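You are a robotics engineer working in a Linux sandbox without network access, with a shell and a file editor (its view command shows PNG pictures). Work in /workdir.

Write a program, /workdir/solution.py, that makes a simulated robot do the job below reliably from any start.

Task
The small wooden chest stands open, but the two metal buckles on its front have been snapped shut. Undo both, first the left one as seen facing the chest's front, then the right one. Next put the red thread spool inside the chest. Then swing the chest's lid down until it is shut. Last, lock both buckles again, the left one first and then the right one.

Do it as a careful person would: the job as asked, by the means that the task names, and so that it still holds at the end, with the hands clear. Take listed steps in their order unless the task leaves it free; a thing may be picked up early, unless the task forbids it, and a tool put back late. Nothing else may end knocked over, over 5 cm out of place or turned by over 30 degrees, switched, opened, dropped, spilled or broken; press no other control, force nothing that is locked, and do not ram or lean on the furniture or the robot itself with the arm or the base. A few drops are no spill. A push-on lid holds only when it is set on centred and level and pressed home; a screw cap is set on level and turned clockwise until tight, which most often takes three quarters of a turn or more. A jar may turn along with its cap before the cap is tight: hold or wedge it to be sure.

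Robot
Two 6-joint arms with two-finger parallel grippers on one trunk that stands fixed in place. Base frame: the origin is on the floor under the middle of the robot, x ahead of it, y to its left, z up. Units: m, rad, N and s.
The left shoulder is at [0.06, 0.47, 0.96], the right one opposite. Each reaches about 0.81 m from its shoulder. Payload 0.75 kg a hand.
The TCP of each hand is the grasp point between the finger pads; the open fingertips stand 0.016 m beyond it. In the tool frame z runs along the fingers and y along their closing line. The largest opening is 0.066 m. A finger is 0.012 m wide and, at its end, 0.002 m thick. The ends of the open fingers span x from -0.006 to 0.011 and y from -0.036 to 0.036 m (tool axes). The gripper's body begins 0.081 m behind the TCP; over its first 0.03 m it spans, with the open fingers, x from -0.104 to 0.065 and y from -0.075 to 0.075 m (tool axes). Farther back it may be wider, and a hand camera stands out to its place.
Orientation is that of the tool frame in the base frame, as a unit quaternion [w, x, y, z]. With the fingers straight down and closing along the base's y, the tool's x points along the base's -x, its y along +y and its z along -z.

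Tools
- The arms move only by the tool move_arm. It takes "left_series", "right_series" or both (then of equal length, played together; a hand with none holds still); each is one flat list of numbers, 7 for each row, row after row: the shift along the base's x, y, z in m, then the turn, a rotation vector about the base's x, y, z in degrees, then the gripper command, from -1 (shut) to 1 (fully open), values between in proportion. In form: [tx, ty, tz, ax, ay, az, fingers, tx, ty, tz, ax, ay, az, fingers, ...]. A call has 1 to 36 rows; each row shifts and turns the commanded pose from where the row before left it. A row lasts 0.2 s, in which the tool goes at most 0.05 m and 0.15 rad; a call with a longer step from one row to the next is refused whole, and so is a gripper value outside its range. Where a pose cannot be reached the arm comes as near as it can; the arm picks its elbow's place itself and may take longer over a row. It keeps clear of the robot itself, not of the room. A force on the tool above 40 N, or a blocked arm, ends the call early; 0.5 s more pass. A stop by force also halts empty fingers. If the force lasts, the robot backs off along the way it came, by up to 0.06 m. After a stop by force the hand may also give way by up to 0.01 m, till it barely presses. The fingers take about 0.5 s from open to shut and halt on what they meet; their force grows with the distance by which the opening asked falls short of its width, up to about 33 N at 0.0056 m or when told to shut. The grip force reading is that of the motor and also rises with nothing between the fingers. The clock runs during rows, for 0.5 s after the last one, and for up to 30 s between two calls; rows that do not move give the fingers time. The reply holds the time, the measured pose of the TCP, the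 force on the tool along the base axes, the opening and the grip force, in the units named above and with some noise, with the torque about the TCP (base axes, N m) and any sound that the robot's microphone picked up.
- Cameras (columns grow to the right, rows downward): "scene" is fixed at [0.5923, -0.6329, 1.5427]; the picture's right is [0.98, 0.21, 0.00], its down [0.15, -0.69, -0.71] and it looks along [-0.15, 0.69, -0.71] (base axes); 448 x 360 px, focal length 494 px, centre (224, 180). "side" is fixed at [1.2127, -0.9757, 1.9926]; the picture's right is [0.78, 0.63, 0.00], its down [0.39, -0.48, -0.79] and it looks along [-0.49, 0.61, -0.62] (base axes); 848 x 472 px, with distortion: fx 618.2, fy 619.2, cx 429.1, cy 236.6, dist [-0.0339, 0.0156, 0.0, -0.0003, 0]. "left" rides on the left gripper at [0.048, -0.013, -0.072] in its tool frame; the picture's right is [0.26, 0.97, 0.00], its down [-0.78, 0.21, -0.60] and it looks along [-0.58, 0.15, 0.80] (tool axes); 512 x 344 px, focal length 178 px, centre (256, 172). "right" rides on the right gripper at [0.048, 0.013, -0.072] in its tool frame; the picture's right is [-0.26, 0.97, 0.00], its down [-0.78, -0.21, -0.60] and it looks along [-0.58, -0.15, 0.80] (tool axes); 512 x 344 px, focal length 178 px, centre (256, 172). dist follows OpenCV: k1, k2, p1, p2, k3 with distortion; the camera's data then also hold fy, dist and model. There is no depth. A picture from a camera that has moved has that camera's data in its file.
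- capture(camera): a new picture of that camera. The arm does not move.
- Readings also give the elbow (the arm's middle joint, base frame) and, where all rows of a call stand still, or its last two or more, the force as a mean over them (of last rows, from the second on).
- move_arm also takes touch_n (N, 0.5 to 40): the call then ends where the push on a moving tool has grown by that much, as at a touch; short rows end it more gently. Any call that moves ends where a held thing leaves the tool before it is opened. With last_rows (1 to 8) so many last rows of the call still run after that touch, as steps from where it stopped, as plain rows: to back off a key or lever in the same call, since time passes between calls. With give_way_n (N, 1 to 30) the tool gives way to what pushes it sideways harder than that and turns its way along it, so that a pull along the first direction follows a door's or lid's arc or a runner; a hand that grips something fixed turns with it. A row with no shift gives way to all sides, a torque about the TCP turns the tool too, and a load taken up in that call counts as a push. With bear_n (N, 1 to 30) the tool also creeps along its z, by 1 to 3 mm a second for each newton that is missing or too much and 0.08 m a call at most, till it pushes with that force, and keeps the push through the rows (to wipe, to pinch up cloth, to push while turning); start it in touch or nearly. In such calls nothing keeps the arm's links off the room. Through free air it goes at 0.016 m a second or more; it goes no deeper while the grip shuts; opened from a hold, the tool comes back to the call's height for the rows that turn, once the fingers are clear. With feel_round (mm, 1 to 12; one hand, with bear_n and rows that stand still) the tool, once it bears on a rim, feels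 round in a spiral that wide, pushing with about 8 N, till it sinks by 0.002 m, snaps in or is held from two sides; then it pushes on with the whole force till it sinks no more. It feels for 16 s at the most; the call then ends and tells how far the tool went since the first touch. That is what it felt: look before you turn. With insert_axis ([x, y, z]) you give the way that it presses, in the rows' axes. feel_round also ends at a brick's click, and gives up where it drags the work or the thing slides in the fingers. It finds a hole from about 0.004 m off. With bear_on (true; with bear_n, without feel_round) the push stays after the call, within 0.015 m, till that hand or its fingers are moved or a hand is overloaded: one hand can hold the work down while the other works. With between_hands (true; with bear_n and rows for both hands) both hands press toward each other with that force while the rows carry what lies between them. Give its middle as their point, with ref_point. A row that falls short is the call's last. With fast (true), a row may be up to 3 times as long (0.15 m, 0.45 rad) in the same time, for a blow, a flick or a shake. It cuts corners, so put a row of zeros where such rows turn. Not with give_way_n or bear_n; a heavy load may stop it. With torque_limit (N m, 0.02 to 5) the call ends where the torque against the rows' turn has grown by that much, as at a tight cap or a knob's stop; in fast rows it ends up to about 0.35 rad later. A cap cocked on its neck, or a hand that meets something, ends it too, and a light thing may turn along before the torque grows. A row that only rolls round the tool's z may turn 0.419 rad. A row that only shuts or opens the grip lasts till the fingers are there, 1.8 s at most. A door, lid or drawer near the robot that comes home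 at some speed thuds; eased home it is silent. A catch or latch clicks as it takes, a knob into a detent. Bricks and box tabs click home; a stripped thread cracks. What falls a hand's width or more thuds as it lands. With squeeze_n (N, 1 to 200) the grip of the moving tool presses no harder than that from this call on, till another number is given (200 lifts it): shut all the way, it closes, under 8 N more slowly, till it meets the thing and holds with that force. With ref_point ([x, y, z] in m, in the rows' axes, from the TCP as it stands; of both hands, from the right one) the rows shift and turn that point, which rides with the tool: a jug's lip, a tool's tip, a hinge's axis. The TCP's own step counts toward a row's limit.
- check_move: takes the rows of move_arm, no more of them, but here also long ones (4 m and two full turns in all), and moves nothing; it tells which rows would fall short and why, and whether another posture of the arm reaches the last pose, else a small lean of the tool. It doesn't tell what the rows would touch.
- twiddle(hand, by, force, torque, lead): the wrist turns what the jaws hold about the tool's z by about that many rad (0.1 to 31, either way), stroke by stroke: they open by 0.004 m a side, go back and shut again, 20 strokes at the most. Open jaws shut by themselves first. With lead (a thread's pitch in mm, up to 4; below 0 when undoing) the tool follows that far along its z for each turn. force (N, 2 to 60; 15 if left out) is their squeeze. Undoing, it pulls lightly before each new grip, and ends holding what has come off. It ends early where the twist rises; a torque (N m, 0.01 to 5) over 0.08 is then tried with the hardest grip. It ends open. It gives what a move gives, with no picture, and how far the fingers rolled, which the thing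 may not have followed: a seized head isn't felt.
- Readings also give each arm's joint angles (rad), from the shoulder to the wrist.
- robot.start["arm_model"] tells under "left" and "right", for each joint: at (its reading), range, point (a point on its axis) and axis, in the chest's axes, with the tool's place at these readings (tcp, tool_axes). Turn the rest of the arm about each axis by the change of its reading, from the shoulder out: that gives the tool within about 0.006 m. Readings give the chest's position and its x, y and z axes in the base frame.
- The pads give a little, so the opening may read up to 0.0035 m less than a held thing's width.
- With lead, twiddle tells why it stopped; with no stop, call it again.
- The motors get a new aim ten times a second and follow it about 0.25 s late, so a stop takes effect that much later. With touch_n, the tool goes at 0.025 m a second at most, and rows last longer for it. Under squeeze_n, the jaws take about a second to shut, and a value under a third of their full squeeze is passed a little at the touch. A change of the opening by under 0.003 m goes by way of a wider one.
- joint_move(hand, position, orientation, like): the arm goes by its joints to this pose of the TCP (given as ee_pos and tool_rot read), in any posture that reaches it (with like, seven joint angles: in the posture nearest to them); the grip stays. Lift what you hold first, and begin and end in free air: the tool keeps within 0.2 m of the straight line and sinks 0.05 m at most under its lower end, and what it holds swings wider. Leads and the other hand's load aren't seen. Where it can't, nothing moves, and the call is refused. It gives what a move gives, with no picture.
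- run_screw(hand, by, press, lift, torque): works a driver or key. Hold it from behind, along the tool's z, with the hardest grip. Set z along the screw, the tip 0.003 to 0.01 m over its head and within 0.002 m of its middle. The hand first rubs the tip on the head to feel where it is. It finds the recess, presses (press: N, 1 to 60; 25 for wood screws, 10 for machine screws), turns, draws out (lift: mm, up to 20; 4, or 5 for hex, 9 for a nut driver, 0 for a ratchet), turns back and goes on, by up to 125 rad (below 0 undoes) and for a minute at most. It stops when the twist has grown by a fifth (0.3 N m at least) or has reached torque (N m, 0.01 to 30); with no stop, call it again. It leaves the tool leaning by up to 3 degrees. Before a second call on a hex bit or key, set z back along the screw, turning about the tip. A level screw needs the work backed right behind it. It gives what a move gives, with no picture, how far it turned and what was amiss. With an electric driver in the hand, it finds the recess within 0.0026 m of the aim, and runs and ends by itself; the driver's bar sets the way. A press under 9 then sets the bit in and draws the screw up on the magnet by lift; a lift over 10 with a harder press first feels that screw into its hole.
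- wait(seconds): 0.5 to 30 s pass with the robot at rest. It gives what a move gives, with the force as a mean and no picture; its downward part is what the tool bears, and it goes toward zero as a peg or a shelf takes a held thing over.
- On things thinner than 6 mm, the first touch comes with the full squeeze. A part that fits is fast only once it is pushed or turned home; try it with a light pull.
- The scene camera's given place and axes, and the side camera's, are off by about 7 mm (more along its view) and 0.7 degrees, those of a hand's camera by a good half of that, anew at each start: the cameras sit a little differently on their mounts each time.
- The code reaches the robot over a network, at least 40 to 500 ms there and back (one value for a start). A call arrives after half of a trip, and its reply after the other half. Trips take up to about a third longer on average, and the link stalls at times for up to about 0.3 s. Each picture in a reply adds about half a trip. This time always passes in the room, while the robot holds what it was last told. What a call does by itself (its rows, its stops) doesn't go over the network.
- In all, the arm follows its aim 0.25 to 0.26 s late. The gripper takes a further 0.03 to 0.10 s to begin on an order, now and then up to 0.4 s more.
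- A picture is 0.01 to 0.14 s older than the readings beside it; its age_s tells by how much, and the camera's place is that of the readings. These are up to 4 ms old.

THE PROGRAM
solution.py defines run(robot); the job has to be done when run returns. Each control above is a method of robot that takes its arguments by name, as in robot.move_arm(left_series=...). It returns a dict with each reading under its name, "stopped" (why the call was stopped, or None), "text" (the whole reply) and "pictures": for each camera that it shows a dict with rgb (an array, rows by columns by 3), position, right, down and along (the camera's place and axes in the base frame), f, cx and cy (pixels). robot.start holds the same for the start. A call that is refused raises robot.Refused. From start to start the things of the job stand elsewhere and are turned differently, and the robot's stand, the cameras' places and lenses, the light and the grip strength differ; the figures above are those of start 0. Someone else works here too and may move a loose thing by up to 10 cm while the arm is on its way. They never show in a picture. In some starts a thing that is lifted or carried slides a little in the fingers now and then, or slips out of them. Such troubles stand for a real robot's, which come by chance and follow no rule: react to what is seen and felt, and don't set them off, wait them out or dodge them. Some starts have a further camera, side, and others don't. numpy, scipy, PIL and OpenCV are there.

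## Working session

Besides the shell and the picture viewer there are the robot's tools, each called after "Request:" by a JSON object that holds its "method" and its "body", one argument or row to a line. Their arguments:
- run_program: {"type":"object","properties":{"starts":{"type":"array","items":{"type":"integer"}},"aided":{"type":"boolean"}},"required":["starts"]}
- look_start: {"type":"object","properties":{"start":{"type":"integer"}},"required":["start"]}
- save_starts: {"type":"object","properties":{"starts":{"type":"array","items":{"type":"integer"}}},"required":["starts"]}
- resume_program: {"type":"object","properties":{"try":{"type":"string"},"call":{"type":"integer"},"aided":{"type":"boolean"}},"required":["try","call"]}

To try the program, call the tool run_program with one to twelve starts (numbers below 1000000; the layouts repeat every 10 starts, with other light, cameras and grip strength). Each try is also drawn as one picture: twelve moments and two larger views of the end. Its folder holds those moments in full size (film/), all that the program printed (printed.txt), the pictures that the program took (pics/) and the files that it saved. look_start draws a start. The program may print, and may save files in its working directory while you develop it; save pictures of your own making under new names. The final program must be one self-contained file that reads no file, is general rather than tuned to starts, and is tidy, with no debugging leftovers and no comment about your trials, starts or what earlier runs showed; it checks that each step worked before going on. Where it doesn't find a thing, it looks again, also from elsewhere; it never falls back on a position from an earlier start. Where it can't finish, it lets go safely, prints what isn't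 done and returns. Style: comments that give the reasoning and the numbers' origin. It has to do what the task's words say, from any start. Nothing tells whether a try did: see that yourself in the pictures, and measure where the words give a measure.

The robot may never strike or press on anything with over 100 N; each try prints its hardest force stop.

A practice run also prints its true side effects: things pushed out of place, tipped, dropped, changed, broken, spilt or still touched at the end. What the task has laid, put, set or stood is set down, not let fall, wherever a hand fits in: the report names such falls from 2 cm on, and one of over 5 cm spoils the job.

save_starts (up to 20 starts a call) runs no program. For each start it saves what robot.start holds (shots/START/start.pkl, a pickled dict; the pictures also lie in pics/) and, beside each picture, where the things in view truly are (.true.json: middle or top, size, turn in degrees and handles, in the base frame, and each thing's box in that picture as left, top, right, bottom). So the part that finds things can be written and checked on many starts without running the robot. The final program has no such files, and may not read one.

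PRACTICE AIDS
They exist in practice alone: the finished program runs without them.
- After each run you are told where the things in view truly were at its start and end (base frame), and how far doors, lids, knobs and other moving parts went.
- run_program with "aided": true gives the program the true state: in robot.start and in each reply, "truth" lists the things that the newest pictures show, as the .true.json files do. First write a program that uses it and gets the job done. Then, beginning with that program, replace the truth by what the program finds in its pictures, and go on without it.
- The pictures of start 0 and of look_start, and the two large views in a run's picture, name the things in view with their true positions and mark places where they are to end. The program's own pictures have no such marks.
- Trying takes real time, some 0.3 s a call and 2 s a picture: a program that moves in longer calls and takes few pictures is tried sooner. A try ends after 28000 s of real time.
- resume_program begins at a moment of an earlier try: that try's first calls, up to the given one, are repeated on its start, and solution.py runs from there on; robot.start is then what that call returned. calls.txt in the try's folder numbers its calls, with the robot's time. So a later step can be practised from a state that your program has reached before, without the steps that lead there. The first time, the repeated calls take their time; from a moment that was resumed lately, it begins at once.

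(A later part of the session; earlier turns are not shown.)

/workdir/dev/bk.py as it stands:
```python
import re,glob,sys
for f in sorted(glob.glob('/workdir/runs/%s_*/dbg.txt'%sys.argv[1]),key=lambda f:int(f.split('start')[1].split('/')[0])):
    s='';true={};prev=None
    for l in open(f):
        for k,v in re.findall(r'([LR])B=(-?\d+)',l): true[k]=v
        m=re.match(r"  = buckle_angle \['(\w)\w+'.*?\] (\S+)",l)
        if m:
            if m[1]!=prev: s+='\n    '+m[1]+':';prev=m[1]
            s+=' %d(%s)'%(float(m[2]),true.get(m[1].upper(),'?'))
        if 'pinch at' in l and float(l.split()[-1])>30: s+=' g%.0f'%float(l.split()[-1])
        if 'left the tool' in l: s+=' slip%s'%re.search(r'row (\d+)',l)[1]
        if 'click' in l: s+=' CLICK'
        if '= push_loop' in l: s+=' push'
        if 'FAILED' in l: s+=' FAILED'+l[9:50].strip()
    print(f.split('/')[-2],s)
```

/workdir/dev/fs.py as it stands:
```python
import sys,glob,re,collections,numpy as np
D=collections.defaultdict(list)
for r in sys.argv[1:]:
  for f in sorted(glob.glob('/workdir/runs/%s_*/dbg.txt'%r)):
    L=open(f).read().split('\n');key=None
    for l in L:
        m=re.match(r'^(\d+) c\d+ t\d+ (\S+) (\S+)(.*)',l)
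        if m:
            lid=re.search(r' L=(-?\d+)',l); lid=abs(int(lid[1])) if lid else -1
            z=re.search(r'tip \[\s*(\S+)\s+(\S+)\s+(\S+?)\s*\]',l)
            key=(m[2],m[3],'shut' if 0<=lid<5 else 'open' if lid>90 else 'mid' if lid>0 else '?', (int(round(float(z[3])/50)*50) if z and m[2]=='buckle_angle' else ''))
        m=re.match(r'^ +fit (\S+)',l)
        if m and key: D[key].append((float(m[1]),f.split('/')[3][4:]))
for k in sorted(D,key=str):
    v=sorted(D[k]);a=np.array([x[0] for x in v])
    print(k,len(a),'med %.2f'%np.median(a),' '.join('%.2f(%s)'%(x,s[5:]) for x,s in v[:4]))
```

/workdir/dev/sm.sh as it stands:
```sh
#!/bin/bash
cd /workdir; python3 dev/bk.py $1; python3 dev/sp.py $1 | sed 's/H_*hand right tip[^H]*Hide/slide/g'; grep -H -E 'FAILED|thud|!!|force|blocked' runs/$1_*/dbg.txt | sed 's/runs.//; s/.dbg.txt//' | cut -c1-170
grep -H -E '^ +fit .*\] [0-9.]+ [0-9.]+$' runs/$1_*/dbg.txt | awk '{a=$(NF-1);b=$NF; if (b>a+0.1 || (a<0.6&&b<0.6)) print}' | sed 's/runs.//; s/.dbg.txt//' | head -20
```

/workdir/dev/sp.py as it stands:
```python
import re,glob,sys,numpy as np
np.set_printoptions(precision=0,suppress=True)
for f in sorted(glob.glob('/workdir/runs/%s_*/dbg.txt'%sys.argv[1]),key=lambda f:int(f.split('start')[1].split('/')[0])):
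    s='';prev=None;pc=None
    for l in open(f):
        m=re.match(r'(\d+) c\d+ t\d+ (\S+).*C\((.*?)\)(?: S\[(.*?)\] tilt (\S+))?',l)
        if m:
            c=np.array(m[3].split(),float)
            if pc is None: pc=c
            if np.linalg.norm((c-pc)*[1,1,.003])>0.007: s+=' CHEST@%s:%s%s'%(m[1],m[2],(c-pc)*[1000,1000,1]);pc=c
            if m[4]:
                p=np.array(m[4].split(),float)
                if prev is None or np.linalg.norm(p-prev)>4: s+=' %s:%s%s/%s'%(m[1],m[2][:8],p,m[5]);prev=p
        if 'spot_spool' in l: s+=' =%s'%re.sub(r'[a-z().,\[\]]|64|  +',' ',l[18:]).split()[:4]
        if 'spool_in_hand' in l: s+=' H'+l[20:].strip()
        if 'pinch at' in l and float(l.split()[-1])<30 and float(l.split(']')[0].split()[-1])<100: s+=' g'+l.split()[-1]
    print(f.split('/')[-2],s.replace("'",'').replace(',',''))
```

```bash
cd /workdir && export OMP_NUM_THREADS=1 && bash dev/sm.sh 025 2>&1 | tail -80; python3 dev/fs.py 025 2>&1 | tail -40
```

```text
025_start67 
    l: 168(170) g37 97(99) push 2(2)
    r: 167(170) g38 100(101) push 6(4)
    l: 5(2) g37 117(120) CLICK push 164(170)
    r: 7(4) g37 107(108) CLICK push 164(170)
025_start69 
    l: 168(170) g38 103(104) push 5(3)
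    r: 171(170) g37 105(105) push 2(1)
    l: 6(3) g38 117(120) CLICK push 164(170)
    r: 3(1) g37 125(126) CLICK push 165(170)
025_start70 
    l: 168(170) g37 96(98) push 2(0)
    r: 171(170) g37 107(107) push 2(2)
    l: 3(0) g37 120(122) CLICK push 164(170)
    r: 6(2) g37 116(118) CLICK push 164(170)
025_start71 
    l: 170(170) g38 slip6 108(109) push 3(1)
    r: 171(170) g37 104(104) push 3(2)
    l: 1(1) g38 116(117) CLICK push 169(170)
    r: 1(2) g37 116(114) CLICK push 170(170)
025_start72 
    l: 168(170) g38 99(101) push 6(4)
    r: 167(170) g37 100(102) push 5(2)
    l: 8(4) g37 111(114) CLICK push 163(170)
    r: 7(2) g37 106(108) CLICK push 164(170)
025_start74 
    l: 169(170) g37 101(102) push 2(2)
    r: 171(170) g37 106(105) push 1(1)
    l: 4(2) g37 117(119) CLICK push 164(170)
    r: 4(1) g38 110(110) CLICK push 166(170)
025_start75 
    l: 168(170) g37 98(100) push 2(1)
    r: 170(170) g37 104(104) push 3(3)
    l: 3(1) g37 121(122) CLICK push 166(170)
    r: 6(2) g37 105(106) CLICK push 164(170)
025_start76 
    l: 168(170) g37 98(99) push 4(4)
    r: 169(170) g37 102(103) push 2(2)
    l: 7(4) g38 120(123) CLICK push 165(170)
    r: 5(2) g38 122(124) CLICK push 164(170)
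025_start77 
    l: 167(170) g37 100(102) push 2(2)
    r: 170(170) g38 slip6 109(109) push 2(2)
    l: 6(2) g37 slip8 45(52) g38 127(130) CLICK push 165(170)
    r: 6(2) g38 105(106) CLICK push 164(170)
025_start78 
    l: 170(170) g38 102(103) push 3(2)
    r: 171(170) g36 107(107) push 1(0)
    l: 6(2) g38 120(123) CLICK push 163(170)
    r: 3(0) g38 127(128) CLICK push 166(170)
025_start83 
    l: 167(170) g37 93(96) push 6(3)
    r: 167(170) g38 104(106) push 7(4)
    l: 6(2) g37 120(123) CLICK push 163(170)
    r: 8(4) g37 110(113) CLICK push 164(170)
025_start88 
    l: 167(170) g37 104(106) push 4(2)
    r: 168(170) g37 104(106) push 5(2)
    l: 7(2) g37 114(118) CLICK push 163(170)
    r: 6(2) g38 117(120) CLICK push 164(170)
025_start67  0:search[ 115. -134.   21.]/0 =[922 0 117 -136] =[931 0 115 -133] g23.5 22:spool_in[ 84. -30. 185.]/1 slide 0 23:spool_vi[ 87. -30. 133.]/0 =[837 0 92 -21]
025_start69  0:search[ -74. -133.   21.]/0 =[587 0 -77 -138] =[957 0 -78 -133] =[928 0 -71 -132] g23.6 23:spool_in[ 82. -30. 185.]/0 slide 1 24:spool_vi[ 87. -32. 133.]/0 =[845 0 93 -22]
025_start70  0:search[ -57. -121.   21.]/0 =[880 0 -57 -121] =[909 0 -55 -117] g24.0 22:spool_in[ 84. -32. 186.]/0 slide 0 23:spool_vi[ 88. -34. 133.]/0 =[918 0 96 -23]
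025_start71  0:search[  45. -136.   21.]/0 =[754 0 50 -138] =[905 0 46 -134] g23.1 22:spool_in[ 87. -30. 187.]/1 slide 0 23:spool_vi[ 86. -30. 133.]/0 =[839 0 92 -22]
025_start72  0:search[   8. -120.   21.]/0 =[897 0 7 -120] =[909 0 6 -119] g23.9 22:spool_in[ 86. -32. 186.]/1 slide 0 23:spool_vi[ 85. -30. 133.]/0 =[893 0 89 -21]
025_start74  0:search[ -57. -126.   21.]/0 =[909 0 -55 -127] =[912 0 -53 -123] g23.4 22:spool_in[ 85. -31. 186.]/1 slide 0 23:spool_vi[ 88. -32. 133.]/0 =[846 0 94 -21]
025_start75  0:search[-125. -129.   21.]/0 =[885 0 -125 -132] =[930 0 -123 -127] g23.8 22:spool_in[ 84. -29. 188.]/0 slide 0 23:spool_vi[ 86. -32. 133.]/0 =[869 0 92 -22]
025_start76  0:search[  56. -122.   21.]/0 =[929 0 58 -124] =[909 0 55 -120] g23.7 22:spool_in[ 84. -32. 185.]/1 slide 0 23:spool_vi[ 85. -31. 133.]/0 =[896 0 91 -21]
025_start77  0:search[ 115. -134.   21.]/0 =[958 0 118 -135] 21:approach[  54. -115.   21.]/0 =[913 0 72 -118] =[908 0 50 -111] =[908 0 50 -111] g23.8 24:spool_in[ 87. -33. 187.]/1 slide 0 25:spool_vi[ 86. -31. 133.]/0 =[883 0 92 -21]
025_start78  0:search[ -34. -129.   21.]/0 =[862 0 -32 -130] =[904 0 -29 -126] g23.5 22:spool_in[ 86. -33. 187.]/0 slide 0 23:spool_vi[ 88. -32. 133.]/0 =[872 0 94 -22]
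025_start83  0:search[ -50. -177.   21.]/0 =[N] =[840 0 -53 -180] =[955 0 -49 -176] g23.3 23:spool_in[ 84. -30. 184.]/1 slide 0 24:spool_vi[ 86. -30. 133.]/0 =[867 0 92 -20]
025_start88  0:search[ -34. -129.   21.]/0 =[931 0 -33 -130] 21:approach[-111. -111.   21.]/0 =[919 0 -113 -110] =[918 0 -111 -110] g23.9 23:spool_in[ 83. -31. 186.]/1 slide 0 24:spool_vi[ 87. -26. 133.]/0 =[969 0 91 -19]
025_start67:   ! 104 move_arm lower_lid t 165.4 ['heard: thud']
025_start71:   ! 107 move_arm lower_lid t 185.8 ['heard: thud']
025_start76:   ! 106 move_arm lower_lid t 171.1 ['heard: thud']
025_start71:      fit 0.42 [0. 0. 0.] 0.42 0.41
025_start74:      fit 0.85 [ 8.9 -1.6 -3. ] 0.63 0.85
025_start78:      fit 0.48 [0. 0. 0.] 0.48 0.48
025_start78:      fit 0.70 [-0.1 -1.4 -0.1] 0.70 0.81
('approach_spool', 'right', 'open', '') 15 med 0.80 0.72(69) 0.73(78) 0.75(70) 0.75(75)
('buckle_angle', 'right', 'open', 100) 19 med 0.82 0.75(67) 0.79(70) 0.80(70) 0.80(70)
('buckle_angle', 'right', 'open', 150) 72 med 0.78 0.68(78) 0.69(69) 0.70(69) 0.70(69)
('buckle_angle', 'right', 'open', 50) 53 med 0.83 0.75(67) 0.76(67) 0.76(77) 0.77(71)
('buckle_angle', 'right', 'shut', 100) 18 med 0.85 0.75(78) 0.77(69) 0.77(71) 0.78(69)
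('buckle_angle', 'right', 'shut', 150) 72 med 0.82 0.69(69) 0.71(78) 0.72(71) 0.72(78)
('buckle_angle', 'right', 'shut', 50) 56 med 0.85 0.78(74) 0.79(78) 0.80(69) 0.80(74)
('check_chest', 'right', 'open', '') 12 med 0.79 0.75(69) 0.75(78) 0.76(88) 0.77(70)
('lid_angle', 'right', 'mid', '') 12 med 0.83 0.74(71) 0.78(78) 0.80(69) 0.80(70)
('lid_angle', 'right', 'open', '') 12 med 0.82 0.73(71) 0.77(78) 0.78(69) 0.79(70)
('lid_angle', 'right', 'shut', '') 12 med 0.73 0.64(69) 0.68(71) 0.69(72) 0.70(88)
('lid_angle', 'scene', 'mid', '') 12 med 0.69 0.59(75) 0.61(72) 0.62(88) 0.63(70)
('lid_angle', 'scene', 'open', '') 12 med 0.82 0.71(75) 0.77(77) 0.79(74) 0.79(88)
('lid_angle', 'scene', 'shut', '') 12 med 0.58 0.31(75) 0.51(71) 0.53(70) 0.53(77)
('line_up', 'right', 'open', '') 48 med 0.83 0.71(67) 0.73(67) 0.73(77) 0.75(77)
('line_up', 'right', 'shut', '') 73 med 0.83 0.69(69) 0.70(78) 0.72(69) 0.75(71)
('search', 'scene', 'open', '') 12 med 0.78 0.74(88) 0.75(67) 0.76(72) 0.77(69)
('spool_in_hand', 'right', 'open', '') 12 med 0.79 0.70(88) 0.75(69) 0.77(67) 0.77(72)
('spool_views', 'right', 'open', '') 24 med 0.79 0.71(69) 0.72(69) 0.72(78) 0.74(70)
('spool_views', 'scene', 'open', '') 2 med 0.76 0.75(69) 0.76(83)
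('swing_buckle', 'right', 'open', '') 24 med 0.82 0.76(69) 0.76(78) 0.77(70) 0.77(74)
('swing_buckle', 'right', 'shut', '') 24 med 0.72 0.57(78) 0.60(71) 0.62(70) 0.65(67)
('take_lid', 'left', 'open', '') 24 med 0.80 0.61(70) 0.68(67) 0.69(75) 0.70(83)
('take_right_strap', 'right', 'mid', '') 12 med 0.62 0.42(71) 0.48(78) 0.57(69) 0.60(76)
```

```bash
cd /workdir && wc -l src/*.py && cat dev/mk.sh && cat src/10_head.py src/20_arm.py
```

```text
   98 src/10_head.py
  156 src/20_arm.py
  256 src/30_vision.py
  151 src/32_search.py
  212 src/40_world.py
  110 src/50_buckles.py
  159 src/60_spool.py
  158 src/70_lid.py
   92 src/80_job.py
 1392 total
#!/bin/bash
# mk.sh [dbg]: build solution.py, with the logging layer if asked
cd /workdir; cat src/[0-8]*.py ${1:+dev/dbg.py} ${2:+dev/$2} > solution.py; python3 -m py_compile solution.py && date
"""Undo a chest's two buckles, put the red spool in, shut the lid, lock up again.

The arm's readings are off by millimetres and degrees, while a buckle is only
20 mm long. So everything is planned in the chest's own frame, and the hand
cameras measure where the fingers truly are in it, by fitting the chest's edges
and the fingers' edges to each picture.

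Chest frame: origin on the table under the chest's middle, u to the right as
seen facing its front, v towards its back, w up. Lengths are in metres.
"""
import copy
import itertools

import cv2
import numpy as np
from scipy.ndimage import binary_dilation
from scipy.spatial.transform import Rotation

# The chest's measures come from fitting its edges in pictures from many sides.
HALF_U, HALF_V, RIM, WALL = 0.181, 0.087, 0.147, 0.008
LID_HEIGHT, LID_OPEN = 0.033, 95.0
LID_HINGE = np.array([0.0, 0.088, RIM])
BAND_U, BAND_THICK = 0.1535, 0.0015     # inner edge of the leather corner bands
BUCKLE_U = {"left": -0.1665, "right": 0.1665}
BUCKLE_V, BUCKLE_W = -0.093, 0.066      # the buckles' hinge
BUCKLE_LENGTH = 0.020                   # from the hinge to the outer bar
LOOP_WIDTH = 0.0365                     # the opening with a loop's side wires pinched
LOCKED, UNDONE = 170.0, 0.0             # degrees up from hanging straight down
BOX_TOP = 0.109                         # the closed box that fills the chest's right third
SPOOL_RADIUS, SPOOL_HALF = 0.014, 0.0215
THREAD_RADIUS, THREAD_HALF = 0.0125, 0.018
UP = np.array([0.0, 0.0, 1.0])
TABLE_Z = 0.76                          # first guess, refined with the chest's pose

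# Tool frame: the middle of the fingertips' end edge, and the widest opening.
TIP = np.array([0.0026, 0.0, 0.016])
MAX_GAP = 0.066
FULL_SQUEEZE = 200      # lifts the limit on the grip

# Postures to start the search for joint angles from.
HOME_POSTURE = np.array([0.0, -0.34, 1.58, 0.0, 1.9, 0.0])
ELBOW_BENT = np.array([0.4, 0.3, 2.2, -0.4, -1.0, 0.3])     # wrist tipped up, for a level hand


class Failed(Exception):
    """A step can't be finished; the text says why."""


class OutOfReach(Failed):
    """The arm has no posture for a pose."""


def unit(v):
    return np.asarray(v, float) / np.linalg.norm(v)


def turn(vector):
    """Rotation matrix of a rotation vector."""
    return cv2.Rodrigues(np.asarray(vector, float))[0]


def turn_between(start, end):
    """Rotation vector that takes one orientation to another."""
    return Rotation.from_matrix(end @ start.T).as_rotvec()


def about_u(degrees):
    return turn([np.radians(degrees), 0, 0])


def about_w(degrees):
    return turn([0, 0, np.radians(degrees)])


def tool_axes(pitch, yaw=0.0, roll=0.0):
    """Fingers along v and closing along u, then dipped, swung and rolled (degrees)."""
    level = np.array([[0.0, -1, 0], [0, 0, 1], [-1, 0, 0]])
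    return about_w(yaw) @ about_u(-pitch) @ level @ about_w(roll)


def shifted(pose, delta):
    """A pose moved by a shift (3 numbers) and a rotation vector (3 numbers)."""
    return pose[0] + delta[:3], turn(delta[3:]) @ pose[1]


def pose_change(start, end):
    return np.r_[end[0] - start[0], turn_between(start[1], end[1])]


def on_lid(points, angle):
    """Where points of the shut lid are when it stands open by angle degrees."""
    return (np.asarray(points, float) - LID_HINGE) @ about_u(-angle).T + LID_HINGE


def over_chest(point):
    return bool(abs(point[0]) < HALF_U and abs(point[1]) < HALF_V)


# ---------------------------------------------------------------- the arms

class Arm:
    """One arm in its own readings: its kinematics, and its joints' friction."""

    JOINTS = [0, 1, 3, 4, 5, 6]     # the third of the seven readings is no joint
    # A joint sticks while reading minus command is within a band (rad). The
    # shoulder's and elbow's bands are wide and offset by gravity. These are
    # typical edges, for a rising and a falling angle, measured in free moves.
    BANDS = {"left": np.array([[-2.5, 1, -4, -4, -3, -4], [2.5, 38, 16, 4, 5.5, 4]]) * 1e-3,
             "right": np.array([[-2.5, 5, -4, -4, -3, -4], [2.5, 49, 16, 4, 5.5, 4]]) * 1e-3}

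    def __init__(self, robot, hand):
        self.hand = hand
        model = robot.start["arm_model"][hand]
        trunk = np.array(robot.start["chest position"])
        self.at = np.array(model["at"])[self.JOINTS]
        self.limits = np.array(model["range"])[self.JOINTS]
        self.points = np.array(model["point"])[self.JOINTS] + trunk
        self.axes = np.array([unit(model["axis"][j]) for j in self.JOINTS])
        self.tcp = np.array(model["tcp"]) + trunk
        self.tcp_axes = Rotation.from_matrix(np.array(model["tool_axes"]).T).as_matrix()
        self.band, self.grip = self.BANDS[hand], 1.0
        self.read(robot.start)
        self.halt()

    def forward(self, q, jacobian=False):
        """Pose of the TCP at these joint angles."""
        axes, shift, joints = np.eye(3), np.zeros(3), []
        for point, axis, angle in zip(self.points, self.axes, q - self.at):
            joints.append((axes @ point + shift, axes @ axis))
            step = turn(axis * angle)
            shift = shift + axes @ (point - step @ point)
            axes = axes @ step
        pose = axes @ self.tcp + shift, axes @ self.tcp_axes
        if not jacobian:
            return pose
        points, directions = np.array(joints).transpose(1, 0, 2)
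        return pose, np.vstack([np.cross(directions, pose[0] - points).T, directions.T])

    def inverse(self, pose, q):
        """Joint angles near q for a pose, with room left for the friction's lead."""
        low, high = self.limits[:, 0] + 0.05, self.limits[:, 1] - 0.05
        low[2] = 0.42       # the elbow is straight at 0.2 rad, and weak close to that
        for _ in range(80):
            now, jac = self.forward(q, jacobian=True)
            error = pose_change(now, pose)
            if np.linalg.norm(error) < 3e-5:
                return q
            step = jac.T @ np.linalg.solve(jac @ jac.T + 2e-5 * np.eye(6), error)
            q = np.clip(q + step * min(1.0, 0.2 / np.abs(step).max()), low, high)
        raise OutOfReach(f"the {self.hand} arm can't reach {np.round(pose[0], 3)}")

    def read(self, reply):
        self.gap = reply[self.hand + "_finger_gap"]
        # The angles are rounded to 1 mrad; the TCP's reading is finer and refines them.
        q = np.array(reply[self.hand + "_joint angles"])[self.JOINTS]
        pose, jac = self.forward(q, jacobian=True)
        miss = np.array(reply[self.hand + "_ee_pos"]) - pose[0]
        self.q = q + jac[:3].T @ np.linalg.solve(jac[:3] @ jac[:3].T + 3e-3 * np.eye(3), miss)

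    def halt(self):
        """After a stop, the robot commands a pose that is close to the measured one."""
        self.command, self.lag, self.command_known = self.forward(self.q), np.zeros(6), False

    def commands(self, postures):
        """Poses to command so that the joints pass these postures in spite of friction."""
        self.goal, self.travel, commands = self.q, np.zeros(6), []
        for posture in postures:
            step, self.goal = posture - self.goal, posture
            self.travel = np.where(step * self.travel >= 0, self.travel + step, step)
            self.lag = np.select([self.travel > 0.0015, self.travel < -0.0015], self.band, self.lag)
            commands.append(self.forward(posture - self.lag))
        return commands

    def learn_friction(self):
        """Refine the bands by what a slow move through free air fell short.

        The three wrist joints are left out: their misses are scatter, not friction.
        """
        miss = np.clip(self.q - self.goal, -0.01, 0.01) * (np.abs(self.travel) > 0.004)
        gain = np.where([self.travel > 0, self.travel < 0], 0.3, 0.1) * [1, 1, 1, 0, 0, 0]
        typical = self.BANDS[self.hand]
        self.band = np.clip(self.band + gain * miss, typical - 0.01, typical + 0.01)


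class Body:
    """The robot's controls, with both arms kept up to date by every reply."""

    def __init__(self, robot):
        self.robot = robot
        self.arms = {hand: Arm(robot, hand) for hand in ("left", "right")}
        self.clicks = 0

    def call(self, control, **arguments):
        try:
            reply = getattr(self.robot, control)(**arguments)
        except self.robot.Refused as refusal:
            raise Failed(f"{control} was refused: {refusal}") from refusal
        for arm in self.arms.values():
            if arm.hand + "_ee_pos" in reply:       # a picture comes without readings
                arm.read(reply)
        self.clicks += "click" in reply.get("text", "")
        return reply

    def play(self, rows, **options):
        """Play a list of rows for each hand that moves; False if the robot fell short."""
        for first in range(0, max(map(len, rows.values())), 36):
            series = {hand + "_series": np.ravel(own[first:first + 36]).tolist()
                      for hand, own in rows.items()}
            reply = self.call("move_arm", **series, **options)
            if reply["stopped"] or "out of reach" in reply["text"]:
                for hand in rows:
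                    self.arms[hand].halt()
                return False
        return True

    def follow(self, postures, **options):
        """Take each hand that moves through its list of postures, all in step."""
        arms = [self.arms[hand] for hand in postures]
        rows = {hand: [] for hand in postures}
        swings = np.abs(np.diff([[arm.q, *postures[arm.hand]] for arm in arms], axis=1)).max((0, 2))
        for swing, *targets in zip(swings, *[arm.commands(postures[arm.hand]) for arm in arms]):
            changes = np.array([pose_change(arm.command, t) for arm, t in zip(arms, targets)])
            # A row may go 0.05 m and 0.15 rad. A nearly straight wrist swings far for
            # little way, and the robot loses track of it at 0.5 rad a row.
            sizes = np.linalg.norm(changes.reshape(-1, 2, 3), axis=2) / [0.049, 0.148]
            count = int(max(sizes.max(), swing / 0.25)) + 1
            for arm, step, target in zip(arms, changes / count, targets):
                rows[arm.hand] += [[*step[:3], *np.degrees(step[3:]), arm.grip]] * count
                arm.command = target
        return self.play(rows, **options)

    def aim_fingers(self, hand, gap):
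        """Let the fingers go to this opening during the next move."""
        self.arms[hand].grip = 2 * gap / MAX_GAP - 1

    def grip(self, hand, gap, **options):
        """Take the fingers to this opening now, and return the one that they reach."""
        self.aim_fingers(hand, gap)
        self.play({hand: [[0, 0, 0, 0, 0, 0, self.arms[hand].grip]] * 2}, **options)
        return self.arms[hand].gap

    def jump(self, hand, q):
        """Go to a posture through free air; this also makes the command known exactly."""
        arm = self.arms[hand]
        position, axes = arm.forward(q)
        reply = self.call("joint_move", hand=hand, position=position.tolist(),
                          orientation=np.roll(Rotation.from_matrix(axes).as_quat(), 1).tolist(),
                          like=np.insert(q, 2, 0).tolist())
        if reply["stopped"]:
            arm.halt()
            raise Failed(reply["stopped"])
        arm.command, arm.lag, arm.command_known = (position, axes), arm.q - q, True
```

```bash
cd /workdir && cat src/30_vision.py src/32_search.py
```

```text
# ---------------------------------------------------------------- fitting edges

def softness(rgb):
    """How many times wider a picture's edges are than a sharp camera's (1 to about 1.5).

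    Smoothing by 2 pixels leaves a sharp edge 0.39 of its slope, and a soft one more.
    """
    grey = rgb.astype(np.float32).mean(2)
    fine, coarse = (np.hypot(*np.gradient(cv2.GaussianBlur(grey, (0, 0), s))) for s in (0.6, 2))
    crests = (coarse > np.percentile(coarse, 97)) & (fine > 0.85 * cv2.dilate(fine, None))
    return max(1.0, np.median(coarse[crests] / fine[crests]) / 0.39)


class Picture:
    """A camera's picture. Poses given to it are (place, axes) of the camera."""

    def __init__(self, data):
        self.rgb = data["rgb"]
        self.smooth = cv2.GaussianBlur(self.rgb.astype(np.float32), (0, 0), 0.6)
        self.softness = softness(self.rgb)
        self.focal = np.array([data["f"], data.get("fy", data["f"])])
        self.centre = np.array([data["cx"], data["cy"]]) - 0.5
        self.dist = np.array(data["dist"]) if data.get("dist") is not None else np.zeros(5)
        axes = np.c_[data["right"], data["down"], data["along"]]
        self.given = np.array(data["position"]), Rotation.from_matrix(axes).as_matrix()
        self.covered = np.zeros(self.rgb.shape[:2], np.uint8)

    def project(self, pose, points):
        """Pixels of points; those behind the camera land far outside the picture."""
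        local = (np.asarray(points, float) - pose[0]) @ pose[1]
        plane = local[..., :2] / np.maximum(local[..., 2:], 0.004)
        if self.dist.any():
            r2 = np.minimum((plane ** 2).sum(-1, keepdims=True), 1.5)
            plane = plane * (1 + self.dist[0] * r2 + self.dist[1] * r2 ** 2)
        return plane * self.focal + self.centre + 1e4 * (local[..., 2:] < 0.004)

    def ray(self, pose, pixel):
        plane = (np.asarray(pixel, float) - self.centre) / self.focal
        r2 = plane @ plane
        return pose[1] @ unit([*plane / (1 + self.dist[0] * r2 + self.dist[1] * r2 ** 2), 1])

    def shows(self, pixels):
        """Which pixels are in the picture and not covered."""
        size = np.array(self.covered.shape[::-1])
        x, y = np.moveaxis(np.clip(np.round(pixels), 0, size - 1).astype(int), -1, 0)
        return ((pixels > 2) & (pixels < size - 3)).all(-1) & (self.covered[y, x] == 0)

    def cover(self, pose, points, margin=3):
        """Leave out the part of the picture in which a convex body is seen."""
        hull = cv2.convexHull(self.project(pose, points).astype(np.int32))
        cv2.fillConvexPoly(self.covered, hull, 1)
        cv2.polylines(self.covered, [hull], True, 1, 2 * margin)


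ANY_SIDE = (0, 0, 0)


class Shape:
    """Straight edges (start, end, way to the brighter side), and blocks that hide them."""

    def __init__(self, edges, blocks=()):
        self.edges = np.array(edges, float)
        self.blocks = blocks        # (lowest corner, highest corner, lid angle)

    def hidden(self, eye, points):
        hidden = np.zeros(points.shape[:-1], bool)
        for low, high, angle in self.blocks:
            start = on_lid(eye, -angle)
            way = on_lid(points, -angle) - start + 1e-9
            # Blocks are taken 0.8 mm smaller, so that they don't hide their own edges.
            a, b = (np.add(low, 8e-4) - start) / way, (np.add(high, -8e-4) - start) / way
            enter, leave = np.minimum(a, b).max(-1), np.maximum(a, b).min(-1)
            hidden |= (enter < leave) & (enter < 1) & (leave > 0)
        return hidden

    def pieces(self, picture, pose, length):
        """The edges' visible parts, cut into pieces about length pixels long."""
        along = np.linspace(0, 1, 150)[:, None]
        points = self.edges[:, None, 0] * (1 - along) + self.edges[:, None, 1] * along
        pixels = picture.project(pose, points)
        visible = picture.shows(pixels) & ~self.hidden(pose[0], points)
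        pieces = []
        for edge, pts, pix, seen in zip(self.edges, points, pixels, visible):
            bounds = np.flatnonzero(np.diff(np.r_[0, seen, 0])).reshape(-1, 2)
            for first, last in bounds:
                run = np.linalg.norm(pix[first:last] - pix[first], axis=1)
                count = int(run[-1] / length + 0.55)
                cuts = first + np.searchsorted(run, np.linspace(0, run[-1] - 1e-6, count + 1))
                pieces += [(pts[a], pts[b], edge[2]) for a, b in zip(cuts, cuts[1:]) if b > a]
        return np.array(pieces).reshape(-1, 3, 3)


def chest_shape(lid):
    """The chest with its lid at this angle; None leaves the lid out."""
    a, b, band = HALF_U, HALF_V, HALF_V + BAND_THICK
    edges = [((-0.15, -b, 0), (0.15, -b, 0), (0, -1, -1))]
    for s in (-1, 1):
        edges += [((s * 0.156, -band, 0), (s * 0.177, -band, 0), (0, -1, -1)),
                  ((s * a, -band + 7e-4, 0), (s * a, -band + 7e-4, 0.06), ANY_SIDE),
                  ((s * BAND_U, -band, 0.002), (s * BAND_U, -band, 0.06), ANY_SIDE),
                  ((s * a, -b, 0.102), (s * a, -b, RIM), ANY_SIDE),
                  ((s * a, -b, 0), (s * a, b, 0), (s, 0, -1)),
                  ((s * a, b, 0), (s * a, b, RIM), ANY_SIDE),
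                  ((s * a, -b, RIM), (s * a, b, RIM), ANY_SIDE)]
    edges.append(((-0.15, -b, RIM), (0.15, -b, RIM), ANY_SIDE))
    i, j = a - WALL, b - WALL
    blocks = [((-a, -b, 0), (a, -j, RIM), 0), ((-a, j, 0), (a, b, RIM), 0),
              ((-a, -b, 0), (-i, b, RIM), 0), ((i, -b, 0), (a, b, RIM), 0),
              ((-a, -b, 0), (a, b, 0.02), 0)]
    if lid != 0:        # the rim's top catches more light than the walls inside
        edges += [((-i, -j, RIM), (i, -j, RIM), (0, -1, 0)), ((-i, j, RIM), (i, j, RIM), (0, 1, 1))]
        edges += [((s * i, -j, RIM), (s * i, j, RIM), (s, 0, 0)) for s in (-1, 1)]
    if lid is not None:
        top = RIM + LID_HEIGHT
        own = [((-0.15, -b, top), (0.15, -b, top), ANY_SIDE),
               ((-0.15, b, top), (0.15, b, top), ANY_SIDE)]
        for s in (-1, 1):
            own += [((s * a, -b, top), (s * a, b, top), ANY_SIDE),
                    ((s * a, -b, RIM), (s * a, -b, top), ANY_SIDE)]
        if lid > 5:
            # The hanging straps hide the front half of the lid's side walls.
            own += [((-0.15, -b, RIM), (0.15, -b, RIM), ANY_SIDE),
                    ((-0.15, -j, RIM), (0.15, -j, RIM), (0, -1, 0))]
            for s in (-1, 1):
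                own += [((s * a, 0.01, RIM), (s * a, b, RIM), ANY_SIDE),
                        ((s * i, 0.01, RIM), (s * i, j, RIM), (s, 0, 0))]
        edges += [(*on_lid([p, q], lid), about_u(-lid) @ side) for p, q, side in own]
        blocks += [((-a, -b, RIM), (a, -j, top), lid), ((-a, j, RIM), (a, b, top), lid),
                   ((-a, -b, RIM), (-i, b, top), lid), ((i, -b, RIM), (a, b, top), lid),
                   ((-a, -b, top - WALL), (a, b, top), lid)]
    return Shape(edges, blocks)


def on_finger(points, side, gap):
    """Tool-frame places of points given in mm on one finger (y outwards from its pad)."""
    return (np.array(points) / 1000 + [0, gap / 2, 0]) * [1, side, 1]


def finger_shape(gap):
    """The fingers' edges that a hand camera sees, triangulated over several openings."""
    outline = [((7.0, 0, 16.2), (-2.0, 0, 16.8), ANY_SIDE),        # the tip's end
               ((-2.4, 0, 17.0), (-23.0, 5.8, -40), ANY_SIDE),     # far edge
               ((7.2, 4.0, 16.0), (14.4, 20.0, -20), ANY_SIDE),    # near, outer edge
               ((1.3, 1.8, -0.5), (-17.7, 7.1, -53), (-1, 0, 0)),  # rim of the window
               ((1.3, 1.8, -0.5), (3.2, 3.9, -14), (1, 0, 0))]
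    return Shape([(*on_finger([p, q], side, gap), bright)
                  for side in (-1, 1) for p, q, bright in outline])


def cover_fingers(picture, mount, gap):
    blade = [(7.6, 0, 16.5), (-2.4, 0, 17), (7.4, 4, 16.5), (19, 28, -42), (17, 4, -38),
             (-33, 7, -62), (0, 7, -62)]
    root = [(x, y, z) for y in (5, 34)
            for x, z in ((17, -38), (25, -45), (26, -54), (16, -70), (-30, -70), (-26, -50))]
    for side in (-1, 1):
        for part in (blade, root):
            picture.cover(mount, on_finger(part, side, gap))


class Profiles:
    """Contrast across each piece of edge, out to reach pixels on both sides."""

    def __init__(self, picture, pose, pieces, reach):
        self.picture, self.pose, self.ends = picture, pose, pieces[:, :2]
        a, b = picture.project(pose, self.ends).transpose(1, 0, 2)
        self.middle = (a + b) / 2
        self.normal = (b - a)[:, ::-1] * [-1, 1] / np.linalg.norm(b - a, axis=1)[:, None]
        steps = np.arange(-reach - 1, reach + 1.01, 0.5)
        line = a[:, None] + np.linspace(0, 1, 12)[:, None] * (b - a)[:, None]
        grid = line[:, :, None] + steps[:, None] * self.normal[:, None, None]
        grid = grid.reshape(-1, len(steps), 2).astype(np.float32)
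        colour = cv2.remap(picture.smooth, grid, None, cv2.INTER_LINEAR,
                           borderMode=cv2.BORDER_REPLICATE)
        colour = colour.reshape(len(a), 12, len(steps), 3).mean(1)
        change = colour[:, 2:] - colour[:, :-2]
        centre = self.ends.mean(1)
        bright = picture.project(pose, centre + pieces[:, 2] * 1e-3) - picture.project(pose, centre)
        wrong_way = change.mean(2) * (bright * self.normal).sum(1)[:, None] < 0
        self.offsets = steps[1:-1]
        self.slope = np.where(wrong_way, 0, np.sqrt((change ** 2).mean(2)))
        # Relative to the brightness around, so that light and shade don't matter.
        around = cv2.blur(colour.mean(2), (9, 1))[:, 1:-1] + 15
        self.contrast = picture.softness * self.slope / around

    def expected(self, pose):
        """How far each piece would lie along its normal with the camera at pose."""
        return ((self.picture.project(pose, self.ends).mean(1) - self.middle) * self.normal).sum(1)

    def jacobian(self):
        return np.array([self.expected(shifted(self.pose, d)) / 1e-5 for d in np.eye(6) * 1e-5]).T

    def peaks(self):
        """Offset and weight (0 to 1) of each piece's four clearest edges."""
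        s = self.slope
        height = np.where((s[:, 1:-1] > s[:, :-2]) & (s[:, 1:-1] >= s[:, 2:]),
                          self.contrast[:, 1:-1], 0)
        best, row = np.argsort(-height, axis=1)[:, :4], np.arange(len(s))[:, None]
        a, b, c = s[row, best], s[row, best + 1], s[row, best + 2]
        offset = self.offsets[best + 1] + 0.25 * (a - c) / np.minimum(a - 2 * b + c, -1e-6)
        return np.where(height[row, best] > 0, offset, 0), edge_weight(height[row, best])


def edge_weight(contrast):
    """Wood grain stays under a contrast of about 0.06; true edges are above it."""
    return contrast ** 2 / (contrast ** 2 + 0.06 ** 2)


def rough_pose(picture, shape, pose, spread):
    """The most promising change of pose, by a random search within the spread."""
    pieces = shape.pieces(picture, pose, 18)
    if len(pieces) < 8:
        return np.zeros(6)
    profiles = Profiles(picture, pose, pieces, 45)
    worth = cv2.GaussianBlur(edge_weight(0.75 * profiles.contrast), (25, 1), 3.5)
    scale, random = np.linalg.cholesky(spread), np.random.default_rng(0)
    effect = profiles.jacobian() @ scale
    tries = np.r_[np.zeros((1, 6)), random.normal(size=(6000, 6))]
    for shrink in 0.35 * 0.7 ** np.arange(6):
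        place = np.round((tries @ effect.T - profiles.offsets[0]) * 2).astype(int)
        value = worth[np.arange(len(pieces)), np.clip(place, 0, worth.shape[1] - 1)].mean(1)
        best = tries[np.argsort(0.002 * (tries ** 2).sum(1) - value)[:100]]
        tries = np.r_[best, np.repeat(best, 30, 0) + random.normal(size=(3000, 6)) * shrink]
    return scale @ best[0]


def refine_pose(picture, shape, pose, spread, delta):
    """Robust fit of the edges, from pose changed by delta and with spread as its prior.

    Returns the change, its covariance, and the share of the edges that was found.
    """
    prior = np.linalg.inv(spread)
    for reach, sigma in ((7, 3.0), (4, 1.5), (3, 0.8)):
        now = shifted(pose, delta)
        pieces = shape.pieces(picture, now, 12)
        if len(pieces) < 12:
            return np.zeros(6), spread, 0.0
        profiles = Profiles(picture, now, pieces, reach)
        (offsets, weights), jac = profiles.peaks(), profiles.jacobian()
        for _ in range(8):
            misses = offsets - profiles.expected(shifted(pose, delta))[:, None]
            fits = weights * np.exp(-0.5 * (misses / sigma) ** 2)
            pick = np.arange(len(fits)), fits.argmax(1)
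            weighted = jac.T * fits[pick] / sigma ** 2
            information = weighted @ jac + prior
            delta = delta + np.linalg.solve(information, weighted @ misses[pick] - prior @ delta)
    return delta, np.linalg.inv(information), fits[pick].mean()


def fit_pose(picture, shape, pose, spread):
    """The better of the fits from the expected pose and from a search around it."""
    prior = np.linalg.inv(spread)
    fits = [refine_pose(picture, shape, pose, spread, start)
            for start in (np.zeros(6), rough_pose(picture, shape, pose, spread))]
    return max(fits, key=lambda fit: fit[2] - 0.002 * fit[0] @ prior @ fit[0])


# ---------------------------------------------------------------- finding things

def in_frame(pose, frame):
    """A base-frame pose as seen from a chest that stands at (x, y, z, yaw)."""
    axes = turn([0, 0, frame[3]])
    return (pose[0] - frame[:3]) @ axes, axes.T @ pose[1]


def edge_maps(picture):
    """How much each pixel's surroundings look like an edge, for 8 ways of its normal."""
    dx, dy = (cv2.blur(cv2.Sobel(picture.smooth, -1, *order, scale=1 / 8), (3, 3))
              for order in ((1, 0), (0, 1)))
    brightness = cv2.blur(picture.smooth.mean(2), (5, 5)) + 15
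    across = [np.sqrt(((dx * np.cos(a) + dy * np.sin(a)) ** 2).mean(2)) / brightness
              for a in np.arange(8) * np.pi / 8]
    # Clutter has contrast in all directions, an edge in only one.
    return np.array([cv2.GaussianBlur(edge_weight(np.maximum(a - 1.5 * across[i - 4], 0)), (0, 0), 2)
                     for i, a in enumerate(across)])


def chest_candidates(picture, lid, count=6):
    """The likeliest places (x, y, z, yaw) of the chest anywhere in the arms' reach."""
    maps, shape = edge_maps(picture), chest_shape(lid)
    size = np.array(maps.shape[:0:-1])
    grid = np.mgrid[0.3:0.8:0.014, -0.45:0.45:0.014, TABLE_Z:TABLE_Z + 1].reshape(3, -1).T
    eye, axes = picture.given
    middle = eye + axes[:, 2] * (TABLE_Z + RIM - eye[2]) / axes[2, 2]
    scored = []
    for yaw in np.radians(np.arange(-180, 1, 4)):     # all ways in which its front faces the robot
        # Which edges show, and which way they run, hardly depends on the place.
        view = in_frame(picture.given, np.array([*middle[:2], TABLE_Z, yaw]))
        ends = shape.pieces(picture, view, 14)[:, :2]
        run = np.diff(picture.project(view, ends), axis=1)[:, 0]
        way = np.round(np.arctan2(-run[:, 0], run[:, 1]) * 8 / np.pi).astype(int) % 8
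        pixels = picture.project(picture.given, grid[:, None] + ends.mean(1) @ turn([0, 0, yaw]).T)
        x, y = np.moveaxis(np.clip(np.round(pixels), 0, size - 1).astype(int), -1, 0)
        score = (maps[way, y, x] * picture.shows(pixels)).mean(1)
        scored += [(score[i], np.r_[grid[i], yaw]) for i in np.argsort(-score)[:30]]
    best = []
    for _, frame in sorted(scored, key=lambda entry: -entry[0]):
        if all(np.linalg.norm((frame - other) * [1, 1, 1, 0.2]) > 0.03 for other in best):
            best.append(frame)
    return best[:count]


def on_buckle(side, angle, radius=BUCKLE_LENGTH):
    """A point on the middle line of a buckle's loop that stands at this angle."""
    angle = np.radians(angle)
    return np.array([BUCKLE_U[side], BUCKLE_V - radius * np.sin(angle),
                     BUCKLE_W - radius * np.cos(angle)])


def bar_scores(picture, side, angles):
    """How much each angle's place of the buckle's shiny outer bar looks like it.

    The bar is brighter than what lies 3.5 mm to both sides. Its middle is left out,
    as the tip of the lid's strap can hang over that.
    """
    along = np.r_[np.linspace(-0.012, -0.004, 7), np.linspace(0.004, 0.012, 7)]
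    scores = []
    for angle in angles:
        middle = on_buckle(side, angle) + 0.0012 * UP      # it shines on its upper side
        across = unit(np.cross([1, 0, 0], middle - picture.pose[0]))
        points = (middle + along[:, None] * [1, 0, 0]
                  + np.array([-0.0035, 0, 0.0035])[:, None, None] * across)
        pixels = picture.project(picture.pose, points)
        above, on, below = cv2.remap(picture.smooth, pixels.astype(np.float32), None,
                                     cv2.INTER_LINEAR).mean(2)
        ridge = (on - np.maximum(above, below)) / (on + 20)
        scores.append(np.mean(np.where(picture.shows(pixels).all(0), ridge, 0)))
    return np.array(scores)


def lid_scores(picture, angles):
    """For each angle of the lid: the edges that show as they should, less those that don't."""
    scores = []
    for angle in angles:
        pieces = chest_shape(angle).pieces(picture, picture.pose, 14)
        weights = edge_weight(Profiles(picture, picture.pose, pieces, 1).contrast.max(1))
        scores.append(np.sum(weights - 0.45))
    return np.array(scores)


def red_blobs(picture):
    """Masks of the picture's pure red patches; reddish wood has more green than blue."""
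    r, g, b = np.moveaxis(picture.smooth, 2, 0)
    red = (np.maximum(g, b) < 0.68 * r) & (np.abs(g - b) < 0.14 * r) & (r > 45)
    _, labels, stats, _ = cv2.connectedComponentsWithStats(
        (red & (picture.covered == 0)).astype(np.uint8))
    largest = 1 + np.argsort(-stats[1:, cv2.CC_STAT_AREA])[:12]
    # Blur fades a patch's outermost pixels, so they are added again.
    return [binary_dilation(labels == i) & (picture.covered == 0)
            for i in largest if stats[i, cv2.CC_STAT_AREA] >= 12]


def thread_mask(picture, centre, axis):
    """Where the spool's thread would show, with the spool at centre and along axis."""
    side = unit(np.cross(axis, [0.3, 0.5, 0.8]))
    angles = np.linspace(0, 2 * np.pi, 20, endpoint=False)[:, None]
    ring = np.cos(angles) * side + np.sin(angles) * np.cross(axis, side)
    mask = np.zeros_like(picture.covered)

    def draw(radius, ends, value):
        points = np.concatenate([centre + radius * ring + end * axis for end in ends])
        pixels = np.round(picture.project(picture.pose, points) * 8).astype(np.int32)
        cv2.fillConvexPoly(mask, cv2.convexHull(pixels), value, cv2.LINE_8, 3)

    draw(THREAD_RADIUS, (-THREAD_HALF, THREAD_HALF), 1)
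    facing = (picture.pose[0] - centre) @ axis
    if abs(facing) > THREAD_HALF:       # the nearer flange hides some of the thread
        draw(SPOOL_RADIUS, np.sign(facing) * np.array([THREAD_HALF, SPOOL_HALF]), 0)
    return (mask > 0) & (picture.covered == 0)


def overlap(a, b):
    return np.count_nonzero(a & b) / max(np.count_nonzero(a | b), 1)


def spool_on(picture, blob, floor, axis):
    """Centre of a spool that rests on this level and shows as the blob, and how well it does."""
    height = floor + (SPOOL_HALF if axis[2] else SPOOL_RADIUS)

    def beneath(mask):
        moments = cv2.moments(mask.astype(np.uint8))
        ray = picture.ray(picture.pose, np.array([moments["m10"], moments["m01"]]) / moments["m00"])
        return picture.pose[0] + ray * (height - picture.pose[0][2]) / ray[2]

    centre = aim = beneath(blob)
    for _ in range(4):
        mask = thread_mask(picture, centre, axis)
        if not mask.any():
            return centre, 0.0
        centre = centre + aim - beneath(mask)
    return centre, overlap(mask, blob)


def spot_spool(picture):
    """(match, centre, axis) of the best spool in a picture, standing or lying, or None."""
    axes = [UP] + [about_w(a) @ [1, 0, 0] for a in range(0, 180, 15)]
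    found = []
    for blob in red_blobs(picture):
        for floor, in_chest in ((0, False), (0.04, True), (BOX_TOP, True)):
            for axis in axes:
                centre, match = spool_on(picture, blob, floor, axis)
                if over_chest(centre) == in_chest and centre[1] < HALF_V and np.linalg.norm(centre) < 0.45:
                    # Where both fit about as well, standing is the likelier.
                    found.append((match + 0.05 * axis[2], centre, axis))
    best = max(found, key=lambda entry: entry[0], default=None)
    return best if best and best[0] > 0.55 else None
```

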